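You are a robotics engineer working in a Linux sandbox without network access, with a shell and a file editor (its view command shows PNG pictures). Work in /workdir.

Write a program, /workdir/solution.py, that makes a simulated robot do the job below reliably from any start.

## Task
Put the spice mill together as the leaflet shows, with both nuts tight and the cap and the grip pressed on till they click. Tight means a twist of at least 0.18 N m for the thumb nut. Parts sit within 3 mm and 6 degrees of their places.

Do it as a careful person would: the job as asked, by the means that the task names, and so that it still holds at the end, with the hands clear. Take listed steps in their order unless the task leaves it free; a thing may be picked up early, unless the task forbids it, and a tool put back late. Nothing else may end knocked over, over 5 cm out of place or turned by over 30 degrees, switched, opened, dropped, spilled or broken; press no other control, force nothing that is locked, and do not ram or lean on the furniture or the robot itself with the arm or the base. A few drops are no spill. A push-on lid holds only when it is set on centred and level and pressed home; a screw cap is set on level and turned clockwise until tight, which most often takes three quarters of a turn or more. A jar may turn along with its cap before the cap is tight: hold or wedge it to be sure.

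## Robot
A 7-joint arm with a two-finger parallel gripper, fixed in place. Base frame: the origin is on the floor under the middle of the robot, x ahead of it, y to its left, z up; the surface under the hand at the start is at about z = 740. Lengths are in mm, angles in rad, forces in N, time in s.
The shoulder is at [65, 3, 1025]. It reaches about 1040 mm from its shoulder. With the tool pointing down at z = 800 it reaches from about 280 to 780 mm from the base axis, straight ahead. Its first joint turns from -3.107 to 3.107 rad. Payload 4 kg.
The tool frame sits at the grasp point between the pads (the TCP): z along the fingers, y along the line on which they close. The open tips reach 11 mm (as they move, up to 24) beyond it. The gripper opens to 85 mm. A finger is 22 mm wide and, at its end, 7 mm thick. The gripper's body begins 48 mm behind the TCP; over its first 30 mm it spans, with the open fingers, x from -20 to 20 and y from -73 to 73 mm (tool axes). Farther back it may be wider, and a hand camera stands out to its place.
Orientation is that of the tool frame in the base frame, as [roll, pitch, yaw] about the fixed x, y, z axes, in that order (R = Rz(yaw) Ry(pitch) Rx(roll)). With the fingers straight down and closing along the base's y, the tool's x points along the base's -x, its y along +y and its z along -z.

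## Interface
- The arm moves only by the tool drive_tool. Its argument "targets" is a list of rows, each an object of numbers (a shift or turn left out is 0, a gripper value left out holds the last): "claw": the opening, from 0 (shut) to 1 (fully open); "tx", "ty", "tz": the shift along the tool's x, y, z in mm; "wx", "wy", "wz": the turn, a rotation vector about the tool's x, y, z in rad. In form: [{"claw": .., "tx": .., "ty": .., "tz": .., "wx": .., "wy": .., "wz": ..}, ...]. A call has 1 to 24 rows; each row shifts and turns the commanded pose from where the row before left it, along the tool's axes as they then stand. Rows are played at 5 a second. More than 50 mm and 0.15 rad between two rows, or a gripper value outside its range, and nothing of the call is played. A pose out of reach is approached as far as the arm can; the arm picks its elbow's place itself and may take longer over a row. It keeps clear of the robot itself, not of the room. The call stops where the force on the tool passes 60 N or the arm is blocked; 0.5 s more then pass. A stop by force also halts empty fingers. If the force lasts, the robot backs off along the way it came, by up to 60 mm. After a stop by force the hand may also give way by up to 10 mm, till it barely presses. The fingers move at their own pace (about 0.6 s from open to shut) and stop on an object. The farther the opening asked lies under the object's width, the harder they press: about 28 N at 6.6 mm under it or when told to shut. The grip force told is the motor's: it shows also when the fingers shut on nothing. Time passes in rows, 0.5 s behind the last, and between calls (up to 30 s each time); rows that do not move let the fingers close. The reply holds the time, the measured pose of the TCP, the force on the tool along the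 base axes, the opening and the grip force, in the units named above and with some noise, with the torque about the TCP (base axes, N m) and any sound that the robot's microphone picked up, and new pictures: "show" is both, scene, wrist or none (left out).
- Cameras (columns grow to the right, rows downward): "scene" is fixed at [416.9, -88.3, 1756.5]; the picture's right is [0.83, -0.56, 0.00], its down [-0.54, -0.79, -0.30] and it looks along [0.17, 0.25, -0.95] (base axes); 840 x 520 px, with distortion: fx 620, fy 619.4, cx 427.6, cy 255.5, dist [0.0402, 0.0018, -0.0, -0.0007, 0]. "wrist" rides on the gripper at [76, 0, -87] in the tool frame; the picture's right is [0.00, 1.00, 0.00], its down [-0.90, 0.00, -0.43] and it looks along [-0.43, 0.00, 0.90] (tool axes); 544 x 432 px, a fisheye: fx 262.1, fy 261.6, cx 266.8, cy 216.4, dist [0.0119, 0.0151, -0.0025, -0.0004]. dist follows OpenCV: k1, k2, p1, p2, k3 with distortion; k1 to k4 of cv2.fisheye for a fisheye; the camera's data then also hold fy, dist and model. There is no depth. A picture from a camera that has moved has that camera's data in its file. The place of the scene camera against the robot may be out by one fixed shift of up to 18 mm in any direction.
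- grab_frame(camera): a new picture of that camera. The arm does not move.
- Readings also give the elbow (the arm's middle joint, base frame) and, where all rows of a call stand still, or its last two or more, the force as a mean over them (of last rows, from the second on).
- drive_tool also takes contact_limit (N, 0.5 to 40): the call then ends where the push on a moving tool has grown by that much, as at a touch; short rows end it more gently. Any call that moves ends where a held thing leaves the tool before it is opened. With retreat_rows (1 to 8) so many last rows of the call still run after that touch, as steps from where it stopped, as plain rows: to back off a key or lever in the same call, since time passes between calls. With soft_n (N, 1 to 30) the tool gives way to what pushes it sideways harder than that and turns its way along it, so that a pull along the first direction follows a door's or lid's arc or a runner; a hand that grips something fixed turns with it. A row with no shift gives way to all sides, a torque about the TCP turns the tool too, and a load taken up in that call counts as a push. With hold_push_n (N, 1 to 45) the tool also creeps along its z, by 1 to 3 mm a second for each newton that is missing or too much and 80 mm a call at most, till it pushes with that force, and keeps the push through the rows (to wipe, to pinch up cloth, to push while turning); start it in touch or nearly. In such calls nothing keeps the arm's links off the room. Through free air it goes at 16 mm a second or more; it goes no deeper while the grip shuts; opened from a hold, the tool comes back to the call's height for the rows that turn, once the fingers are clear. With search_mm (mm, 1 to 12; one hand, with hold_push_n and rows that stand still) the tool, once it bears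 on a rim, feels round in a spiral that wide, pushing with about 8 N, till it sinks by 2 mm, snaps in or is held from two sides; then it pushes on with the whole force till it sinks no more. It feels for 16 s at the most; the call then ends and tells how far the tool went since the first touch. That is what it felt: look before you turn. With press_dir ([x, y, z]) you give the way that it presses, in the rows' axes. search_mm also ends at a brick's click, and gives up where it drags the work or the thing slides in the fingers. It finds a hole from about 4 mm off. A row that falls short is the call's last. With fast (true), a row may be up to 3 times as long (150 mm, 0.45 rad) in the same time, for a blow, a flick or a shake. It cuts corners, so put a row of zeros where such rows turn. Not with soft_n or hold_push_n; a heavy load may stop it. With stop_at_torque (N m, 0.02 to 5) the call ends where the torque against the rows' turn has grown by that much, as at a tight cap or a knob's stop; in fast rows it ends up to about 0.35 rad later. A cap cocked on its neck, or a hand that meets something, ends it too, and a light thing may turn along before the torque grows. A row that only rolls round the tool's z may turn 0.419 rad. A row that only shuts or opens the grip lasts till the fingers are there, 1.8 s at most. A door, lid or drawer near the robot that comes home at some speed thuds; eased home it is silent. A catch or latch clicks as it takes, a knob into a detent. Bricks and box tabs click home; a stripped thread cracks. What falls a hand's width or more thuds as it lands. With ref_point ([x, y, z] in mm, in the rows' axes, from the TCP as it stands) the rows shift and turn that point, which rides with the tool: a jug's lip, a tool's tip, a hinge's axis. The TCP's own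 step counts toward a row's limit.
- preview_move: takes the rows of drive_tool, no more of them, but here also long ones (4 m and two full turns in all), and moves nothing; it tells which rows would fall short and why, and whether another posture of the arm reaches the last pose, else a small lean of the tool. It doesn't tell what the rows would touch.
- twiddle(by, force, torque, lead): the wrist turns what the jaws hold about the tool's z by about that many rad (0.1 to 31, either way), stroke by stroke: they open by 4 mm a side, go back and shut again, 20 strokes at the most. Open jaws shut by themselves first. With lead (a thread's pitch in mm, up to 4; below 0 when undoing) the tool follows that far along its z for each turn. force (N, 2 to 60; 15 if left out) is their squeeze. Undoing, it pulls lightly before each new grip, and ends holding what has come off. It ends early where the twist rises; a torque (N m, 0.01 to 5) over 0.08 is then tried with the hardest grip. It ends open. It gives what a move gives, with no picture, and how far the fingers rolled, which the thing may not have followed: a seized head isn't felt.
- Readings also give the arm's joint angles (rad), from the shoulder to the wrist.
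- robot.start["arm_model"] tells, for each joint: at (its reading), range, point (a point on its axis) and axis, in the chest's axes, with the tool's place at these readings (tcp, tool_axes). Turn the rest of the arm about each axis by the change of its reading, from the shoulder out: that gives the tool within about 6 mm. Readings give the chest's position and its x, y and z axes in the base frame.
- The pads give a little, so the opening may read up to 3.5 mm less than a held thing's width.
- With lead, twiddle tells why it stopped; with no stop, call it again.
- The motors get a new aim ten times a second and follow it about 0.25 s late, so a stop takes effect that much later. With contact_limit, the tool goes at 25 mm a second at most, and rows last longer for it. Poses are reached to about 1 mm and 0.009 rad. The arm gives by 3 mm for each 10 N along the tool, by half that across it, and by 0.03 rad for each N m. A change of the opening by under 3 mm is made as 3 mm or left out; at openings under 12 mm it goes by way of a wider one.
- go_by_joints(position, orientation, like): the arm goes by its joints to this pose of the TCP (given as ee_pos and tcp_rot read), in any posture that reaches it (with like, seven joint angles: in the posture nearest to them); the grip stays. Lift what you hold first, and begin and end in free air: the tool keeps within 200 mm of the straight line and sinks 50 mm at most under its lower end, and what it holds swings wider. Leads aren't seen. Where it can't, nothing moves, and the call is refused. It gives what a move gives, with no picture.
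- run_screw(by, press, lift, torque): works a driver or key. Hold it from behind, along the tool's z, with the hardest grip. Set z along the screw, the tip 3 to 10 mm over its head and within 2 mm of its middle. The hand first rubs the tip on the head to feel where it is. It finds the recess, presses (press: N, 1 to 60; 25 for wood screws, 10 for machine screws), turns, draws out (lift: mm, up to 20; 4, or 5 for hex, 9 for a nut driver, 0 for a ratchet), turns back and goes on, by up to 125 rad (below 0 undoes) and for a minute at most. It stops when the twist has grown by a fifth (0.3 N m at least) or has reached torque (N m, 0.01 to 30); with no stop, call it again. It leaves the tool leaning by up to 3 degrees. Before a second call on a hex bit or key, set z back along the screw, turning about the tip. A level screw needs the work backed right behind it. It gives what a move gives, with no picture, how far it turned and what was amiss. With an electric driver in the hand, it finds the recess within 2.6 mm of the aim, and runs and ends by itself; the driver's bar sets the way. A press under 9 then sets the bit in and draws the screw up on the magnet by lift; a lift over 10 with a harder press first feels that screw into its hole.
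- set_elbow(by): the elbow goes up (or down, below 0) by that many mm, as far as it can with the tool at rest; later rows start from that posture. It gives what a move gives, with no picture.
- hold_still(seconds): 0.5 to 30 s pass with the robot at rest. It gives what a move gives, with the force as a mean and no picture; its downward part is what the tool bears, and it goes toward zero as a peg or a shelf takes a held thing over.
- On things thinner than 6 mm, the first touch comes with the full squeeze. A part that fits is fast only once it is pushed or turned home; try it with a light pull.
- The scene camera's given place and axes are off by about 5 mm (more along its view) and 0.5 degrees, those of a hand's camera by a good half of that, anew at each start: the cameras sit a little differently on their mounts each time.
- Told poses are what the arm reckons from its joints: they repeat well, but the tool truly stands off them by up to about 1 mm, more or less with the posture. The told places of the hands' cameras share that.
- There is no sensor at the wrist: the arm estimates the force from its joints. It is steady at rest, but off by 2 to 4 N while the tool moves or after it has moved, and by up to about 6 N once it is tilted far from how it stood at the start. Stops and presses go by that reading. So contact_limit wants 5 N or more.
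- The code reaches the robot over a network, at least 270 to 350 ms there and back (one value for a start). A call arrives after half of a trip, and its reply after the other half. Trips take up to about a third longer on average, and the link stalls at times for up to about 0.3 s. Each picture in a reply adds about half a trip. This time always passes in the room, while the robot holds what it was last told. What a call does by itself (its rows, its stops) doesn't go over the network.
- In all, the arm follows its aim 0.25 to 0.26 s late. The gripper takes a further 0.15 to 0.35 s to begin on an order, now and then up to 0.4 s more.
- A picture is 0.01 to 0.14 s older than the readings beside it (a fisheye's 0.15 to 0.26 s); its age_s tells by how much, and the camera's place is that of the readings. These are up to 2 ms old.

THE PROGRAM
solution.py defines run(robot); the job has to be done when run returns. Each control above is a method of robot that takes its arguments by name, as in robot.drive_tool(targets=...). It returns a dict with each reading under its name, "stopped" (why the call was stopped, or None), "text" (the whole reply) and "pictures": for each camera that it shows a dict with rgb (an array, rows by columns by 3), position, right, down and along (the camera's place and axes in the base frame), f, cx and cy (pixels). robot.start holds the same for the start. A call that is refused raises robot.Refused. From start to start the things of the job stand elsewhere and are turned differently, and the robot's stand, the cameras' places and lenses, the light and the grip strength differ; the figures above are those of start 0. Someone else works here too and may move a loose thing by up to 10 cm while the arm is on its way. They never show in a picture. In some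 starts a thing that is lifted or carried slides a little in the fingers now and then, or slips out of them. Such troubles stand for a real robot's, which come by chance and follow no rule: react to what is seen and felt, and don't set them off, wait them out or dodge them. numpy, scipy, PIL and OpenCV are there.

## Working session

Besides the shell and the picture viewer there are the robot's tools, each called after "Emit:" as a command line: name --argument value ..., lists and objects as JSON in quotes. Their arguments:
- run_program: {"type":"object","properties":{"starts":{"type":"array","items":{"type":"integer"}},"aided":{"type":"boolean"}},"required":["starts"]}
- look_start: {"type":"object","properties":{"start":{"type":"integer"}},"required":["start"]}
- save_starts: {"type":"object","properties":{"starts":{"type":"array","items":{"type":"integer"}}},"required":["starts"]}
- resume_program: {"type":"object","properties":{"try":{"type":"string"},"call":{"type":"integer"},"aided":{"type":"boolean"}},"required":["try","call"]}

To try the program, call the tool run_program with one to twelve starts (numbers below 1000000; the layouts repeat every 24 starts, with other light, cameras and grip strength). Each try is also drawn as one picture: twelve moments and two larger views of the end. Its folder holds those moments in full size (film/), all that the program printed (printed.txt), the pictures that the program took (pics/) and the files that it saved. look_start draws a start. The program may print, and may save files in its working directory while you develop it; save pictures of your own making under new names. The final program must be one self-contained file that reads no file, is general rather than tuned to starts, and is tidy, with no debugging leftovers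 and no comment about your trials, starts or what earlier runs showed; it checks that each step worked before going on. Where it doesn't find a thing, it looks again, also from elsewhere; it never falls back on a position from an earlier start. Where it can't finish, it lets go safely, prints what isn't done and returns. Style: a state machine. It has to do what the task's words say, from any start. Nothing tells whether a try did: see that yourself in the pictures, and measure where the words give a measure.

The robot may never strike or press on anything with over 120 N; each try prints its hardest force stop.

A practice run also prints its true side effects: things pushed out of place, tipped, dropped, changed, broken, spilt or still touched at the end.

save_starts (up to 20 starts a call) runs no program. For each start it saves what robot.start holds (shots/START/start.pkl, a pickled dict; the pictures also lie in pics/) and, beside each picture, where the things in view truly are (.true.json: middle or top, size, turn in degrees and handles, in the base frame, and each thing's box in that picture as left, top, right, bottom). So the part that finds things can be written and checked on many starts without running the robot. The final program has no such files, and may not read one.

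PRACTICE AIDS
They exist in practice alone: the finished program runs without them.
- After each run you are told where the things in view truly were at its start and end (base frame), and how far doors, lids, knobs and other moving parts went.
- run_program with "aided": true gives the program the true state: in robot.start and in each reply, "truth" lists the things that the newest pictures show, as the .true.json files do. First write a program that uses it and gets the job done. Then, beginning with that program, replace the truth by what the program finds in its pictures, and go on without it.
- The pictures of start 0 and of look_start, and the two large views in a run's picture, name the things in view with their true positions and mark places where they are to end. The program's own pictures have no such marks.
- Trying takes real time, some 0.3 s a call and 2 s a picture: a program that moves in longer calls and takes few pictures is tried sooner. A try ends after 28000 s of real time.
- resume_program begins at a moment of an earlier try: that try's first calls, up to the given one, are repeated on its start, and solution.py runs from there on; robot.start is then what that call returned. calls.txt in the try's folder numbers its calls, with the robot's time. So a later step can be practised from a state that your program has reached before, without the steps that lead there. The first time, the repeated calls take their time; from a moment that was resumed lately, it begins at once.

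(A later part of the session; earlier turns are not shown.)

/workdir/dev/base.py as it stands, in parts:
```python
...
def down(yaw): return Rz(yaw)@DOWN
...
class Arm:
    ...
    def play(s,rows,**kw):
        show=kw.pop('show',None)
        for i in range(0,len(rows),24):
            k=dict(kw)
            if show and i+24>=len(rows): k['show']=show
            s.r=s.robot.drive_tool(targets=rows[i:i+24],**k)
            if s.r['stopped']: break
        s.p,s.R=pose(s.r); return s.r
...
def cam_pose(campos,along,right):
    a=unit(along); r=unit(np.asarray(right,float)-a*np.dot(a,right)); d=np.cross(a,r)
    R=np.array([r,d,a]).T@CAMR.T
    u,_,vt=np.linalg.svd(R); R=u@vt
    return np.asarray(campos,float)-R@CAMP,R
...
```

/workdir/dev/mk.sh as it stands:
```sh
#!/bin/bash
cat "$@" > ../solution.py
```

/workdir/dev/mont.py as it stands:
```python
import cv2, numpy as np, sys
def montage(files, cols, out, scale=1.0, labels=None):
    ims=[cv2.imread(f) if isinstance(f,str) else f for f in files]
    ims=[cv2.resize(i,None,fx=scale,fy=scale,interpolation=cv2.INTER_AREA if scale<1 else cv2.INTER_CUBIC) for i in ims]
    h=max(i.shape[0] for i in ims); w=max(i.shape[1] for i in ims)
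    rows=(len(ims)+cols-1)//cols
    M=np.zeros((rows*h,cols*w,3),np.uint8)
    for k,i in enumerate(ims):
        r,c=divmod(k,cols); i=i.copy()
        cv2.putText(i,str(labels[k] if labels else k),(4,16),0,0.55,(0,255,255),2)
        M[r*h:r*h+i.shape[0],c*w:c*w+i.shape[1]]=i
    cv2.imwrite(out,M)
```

```bash
cd /workdir/dev; cat >> base.py <<'E'
def wrap(a): return (a+math.pi)%(2*math.pi)-math.pi
def azim(p): return math.atan2(p[1],p[0]-60)
def split(p,R):
    """orientation as (lean vector, roll); roll 0 = camera on the far side"""
    z=R[:,2]; ax=np.cross([0,0,-1.],z); n=np.linalg.norm(ax)
    lean=ax/n*math.atan2(n,-z[2]) if n>1e-9 else np.zeros(3)
    x=Rot.from_rotvec(-lean).as_matrix()@R[:,0]
    return lean,wrap(math.atan2(x[1],x[0])-azim(p))
def join(p,lean,roll): return Rot.from_rotvec(lean).as_matrix()@down(azim(p)+roll+math.pi)
def path_rows(p0,R0,p1,R1,step=48,turn=0.14):
    l0,r0=split(p0,R0); l1,r1=split(p1,R1); p1=np.asarray(p1,float)
    n=max(1,int(math.ceil(np.linalg.norm(p1-p0)/step)))
    while True:
        rows=[];pc,Rc=p0,R0;ok=True
        for i in range(1,n+1):
            f=i/n; p=p0+(p1-p0)*f; R=join(p,l0+(l1-l0)*f,r0+(r1-r0)*f)
            t=Rc.T@(p-pc); w=Rot.from_matrix(Rc.T@R).as_rotvec()
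            if np.linalg.norm(w)>turn: ok=False;break
            rows.append(dict(zip(('tx','ty','tz','wx','wy','wz'),map(float,np.r_[t,w])))); pc,Rc=p,R
        if ok: return rows
        n+=1
Arm.rows=lambda s,p,R,step=48,turn=0.14,frm=None: path_rows(*(frm or (s.p,s.R)),p,R,step,turn)
def via(a,pts,still=2,**kw):
    rows=[];frm=(a.p,a.R)
    for p,R in pts:
        rows+=a.rows(p,R,frm=frm); frm=(np.asarray(p,float),R)
    r=a.play(rows+[{'tx':0.0} for _ in range(still)],**kw)
    print('via',np.round(p,1),'->',r['ee_pos'],'rot err %.4f'%np.linalg.norm(Rot.from_matrix(R.T@a.R).as_rotvec()),r['stopped'],r['ft_force'],r['opening'],'t',r['time_s'],r['joint angles'])
    return r
E
cat > e2.py <<'E'
def view(a,T,az,el,d,safe=930):
    az=math.radians(az); el=math.radians(el)
    o=np.array([math.cos(az)*math.sin(el),math.sin(az)*math.sin(el),math.cos(el)])
    p,R=cam_pose(np.array(T)+o*d,-o,[math.sin(az),-math.cos(az),0])
    hi=max(safe,p[2])
    pts=[]
    if a.p[2]<hi: pts.append((np.r_[a.p[:2],hi],a.R))
    pts.append((np.r_[p[:2],hi],R))
    if p[2]<hi: pts.append((p,R))
    print('VIEW',T,round(math.degrees(az)),round(math.degrees(el)),d)
    via(a,pts,show='wrist')
def run(robot):
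    a=Arm(robot)
    B=[594,14,805]
    view(a,[666,303,750],90,15,260,900)
    view(a,[578,240,755],130,26,150,900)
    view(a,[578,240,755],-140,55,160,900)
    view(a,[575,350,752],130,26,150,820)
    view(a,[575,350,752],130,60,155,820)
    view(a,[640,342,762],120,45,165,830)
    view(a,[663,232,840],-110,55,160,900)
    view(a,[663,232,855],-110,20,150,900)
    view(a,[663,232,775],-120,65,190,900)
    view(a,[758,330,756],140,40,170,900)
    view(a,B,77,10,190,900)
    view(a,B,-103,26,190,900)
    view(a,[594,14,780],-103,62,210,900)
    view(a,[594,14,790],77,55,200,900)
    view(a,[594,14,800],-13,45,200,900)
    view(a,[594,14,800],-140,50,210,900)
    view(a,[660,-196,750],-90,26,155,900)
    view(a,[660,-196,750],-130,58,160,830)
    view(a,[658,-296,753],-120,55,150,830)
    view(a,[748,-216,775],-130,26,160,850)
    view(a,[748,-216,765],-150,60,175,850)
    view(a,[567,-174,756],-130,15,150,830)
    view(a,[567,-174,756],-150,60,160,830)
    view(a,[493,-216,753],-120,15,150,830)
    view(a,[493,-216,753],-120,60,155,830)
    view(a,[493,-216,753],-30,55,155,830)
    view(a,[493,-216,753],60,50,155,830)
    via(a,[(np.r_[a.p[:2],950],a.R)])
E
./mk.sh base.py e2.py
```

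```text
(no output)
```

Emit:
run_program --starts '[3]' --aided true

```text
start 3: the program ran to its end; ended at 129 s after 34 calls; force stops 0; side effects: none; picture: runs/004_start3/film.png
truly, at the start (base frame, mm): spice mill body middle [594.0, 14.0, 792.0], turned -13.0 degrees; spice catcher middle [660.0, 342.0, 762.0], turned -88.0 degrees; mill deck middle [758.0, 305.0, 756.0], turned -88.0 degrees; grinding ring middle [578.0, 240.0, 755.0], turned -88.0 degrees; grinding spindle middle [663.0, 232.0, 805.0], turned -88.0 degrees; brass hopper middle [748.0, -216.0, 767.0], turned -90.0 degrees; hopper cover middle [659.0, -156.0, 750.0], turned -90.0 degrees; red collar middle [658.0, -236.0, 750.0], turned -90.0 degrees; crank arm middle [567.0, -174.0, 756.0], turned -90.0 degrees; thumb nut middle [573.0, 380.0, 752.0], turned -88.0 degrees; thumb nut middle [575.0, 318.0, 752.0], turned -88.0 degrees; spindle cap middle [658.0, -296.0, 753.0], turned -90.0 degrees; crank grip middle [493.0, -216.0, 753.0], turned 60.0 degrees; teal mill tray middle [666.0, 303.0, 749.0], turned -88.0 degrees
truly, at the end (base frame, mm): spice mill body middle [594.0, 14.0, 792.0], turned -13.0 degrees; spice catcher middle [660.0, 342.0, 762.0], turned -88.0 degrees; mill deck middle [758.0, 305.0, 756.0], turned -88.0 degrees; grinding ring middle [578.0, 240.0, 755.0], turned -88.0 degrees; grinding spindle middle [663.0, 232.0, 805.0], turned -88.0 degrees; brass hopper middle [748.0, -216.0, 767.0], turned -90.0 degrees; hopper cover middle [659.0, -156.0, 750.0], turned -90.0 degrees; red collar middle [658.0, -236.0, 750.0], turned -90.0 degrees; crank arm middle [567.0, -174.0, 756.0], turned -90.0 degrees; thumb nut middle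 [573.0, 380.0, 752.0], turned -88.0 degrees; thumb nut middle [575.0, 318.0, 752.0], turned -88.0 degrees; spindle cap middle [658.0, -296.0, 753.0], turned -90.0 degrees; crank grip middle [493.0, -216.0, 753.0], turned 60.0 degrees; blue mill tray middle [656.0, -216.0, 746.0], turned -90.0 degrees; tea towel middle [442.0, -549.0, 764.0], its own corners [[556.0, -565.0, 741.0], [463.0, -520.0, 741.0], [324.0, -595.0, 741.0], [390.0, -508.0, 741.0]], 19% lying open
84.7] rot err 0.0043 None [1.3, 1.1, 1.7] 85.1 t 83.5 [0.183, 1.107, 0.747, 0.716, -0.641, 1.817, 0.058]
VIEW [594, 14, 800] -140 50 210
via [551.3 -21.8 887.2] -> [550.3, -21.7, 887.3] rot err 0.0033 None [0.0, -0.9, 3.0] 85.1 t 88.8 [0.48, 0.721, 1.155, 1.944, -1.251, 1.145, -1.18]
VIEW [660, -196, 750] -90 26 155
via [ 660.  -187.3  802.9] -> [660.0, -188.0, 802.8] rot err 0.0028 None [-0.6, -0.4, 2.1] 85.1 t 92.6 [0.087, 1.147, 1.012, 1.094, -0.927, 1.332, -0.768]
VIEW [660, -196, 750] -130 58 160
via [ 644.  -215.1  802.1] -> [644.1, -215.0, 802.8] rot err 0.0050 None [0.3, 0.3, 1.7] 85.1 t 95.9 [-0.23, 1.087, 0.813, 1.316, -1.326, 1.384, -0.935]
VIEW [658, -296, 753] -120 55 150
via [ 651.  -308.1  800.6] -> [650.8, -307.8, 801.1] rot err 0.0055 None [0.5, 0.3, 2.2] 85.1 t 98.2 [-0.45, 1.241, 0.817, 0.827, -1.234, 1.576, -1.005]
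VIEW [748, -216, 775] -130 26 160
via [ 752.2 -211.   832.4] -> [751.7, -211.4, 832.4] rot err 0.0027 None [0.2, 1.1, 0.0] 85.1 t 101.4 [-0.204, 1.347, 1.089, 0.232, -1.065, 1.681, -1.861]
VIEW [748, -216, 765] -150 60 175
via [ 713.6 -235.8  823.7] -> [713.6, -235.4, 824.2] rot err 0.0047 None [0.1, 0.8, 0.0] 85.1 t 104.7 [-0.185, 1.082, 0.831, 1.274, -1.454, 1.227, -1.274]
VIEW [567, -174, 756] -130 15 150
via [ 579.8 -158.7  801.4] -> [580.2, -158.6, 800.6] rot err 0.0068 None [0.1, -0.6, 2.9] 85.1 t 108.0 [0.328, 1.131, 1.155, 1.388, -0.85, 1.26, -1.443]
VIEW [567, -174, 756] -150 60 160
via [ 543.9 -187.3  807.2] -> [543.8, -187.6, 808.0] rot err 0.0061 None [0.1, 1.1, 1.3] 85.1 t 111.3 [-0.141, 0.887, 0.855, 1.936, -1.524, 1.178, -0.735]
VIEW [493, -216, 753] -120 15 150
via [ 503.  -198.7  798.4] -> [503.0, -198.4, 797.8] rot err 0.0042 None [-0.3, -0.4, 1.7] 85.1 t 114.6 [0.319, 1.03, 1.145, 1.689, -0.852, 1.049, -1.047]
VIEW [493, -216, 753] -120 60 155
via [ 481.8 -235.4  801.7] -> [481.5, -236.1, 802.4] rot err 0.0063 None [0.0, -0.2, 2.0] 85.1 t 117.7 [-0.415, 0.969, 0.766, 1.641, -1.147, 1.415, -0.435]
VIEW [493, -216, 753] -30 55 155
via [ 508.6 -225.   803.5] -> [508.4, -224.2, 803.2] rot err 0.0061 None [0.5, 0.8, 2.5] 85.1 t 121.9 [-0.232, 1.157, 0.66, 0.965, -0.511, 1.698, 0.26]
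VIEW [493, -216, 753] 60 50 155
via [ 499.8 -204.3  804.9] -> [500.2, -205.0, 805.1] rot err 0.0064 None [-0.5, 0.6, 0.6] 85.1 t 126.2 [0.122, 0.84, 0.513, 1.618, 0.047, 0.869, 1.281]
via [ 500.2 -205.   950. ] -> [499.8, -204.2, 950.4] rot err 0.0028 None [1.0, 0.6, -1.6] 85.1 t 128.5 [0.148, 0.625, 0.56, 1.473, 0.11, 1.206, 1.344]
```

```bash
cd /workdir/dev; python3 -c "
from mont import *
import glob
fs=sorted(glob.glob('../runs/004_start3/pics/*wrist.png'))[1:]
n=[f.split('/')[-1][:3] for f in fs]
I=[cv2.rotate(cv2.imread(f),cv2.ROTATE_180)[75:355,127:427] for f in fs]
montage(I[:9],3,'m1.png',2.1,n[:9]);montage(I[9:18],3,'m2.png',2.1,n[9:18]);montage(I[18:],3,'m3.png',2.1,n[18:])
"
```

```text
(no output)
```

View /workdir/dev/m1.png

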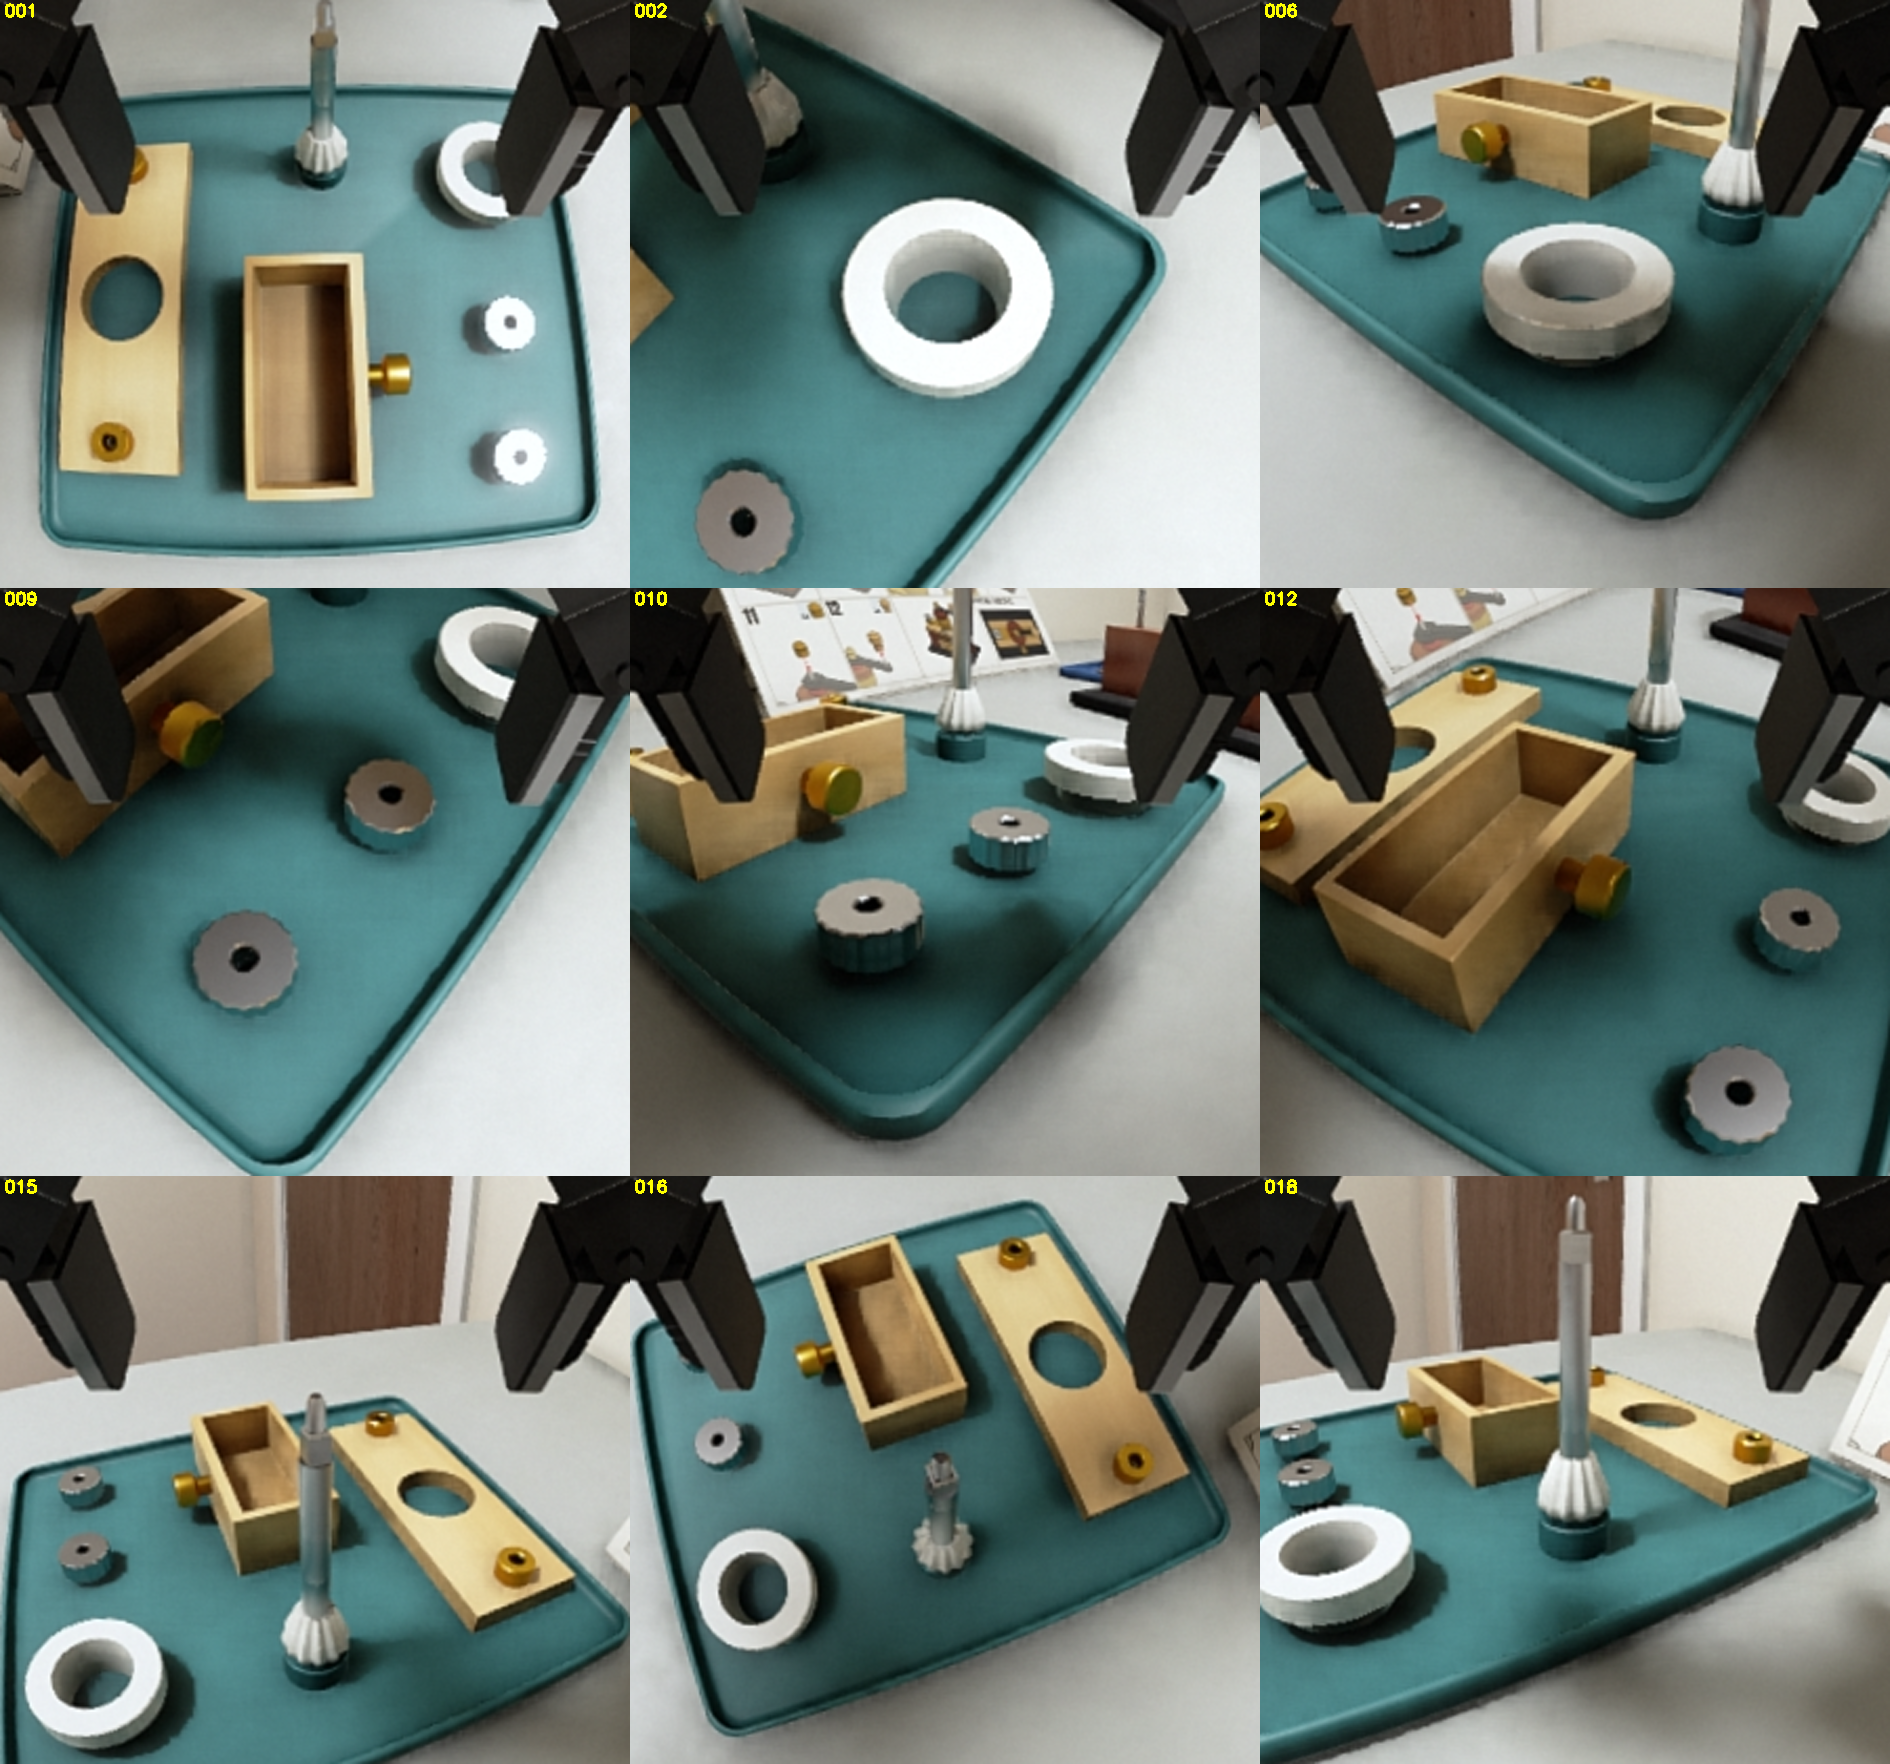

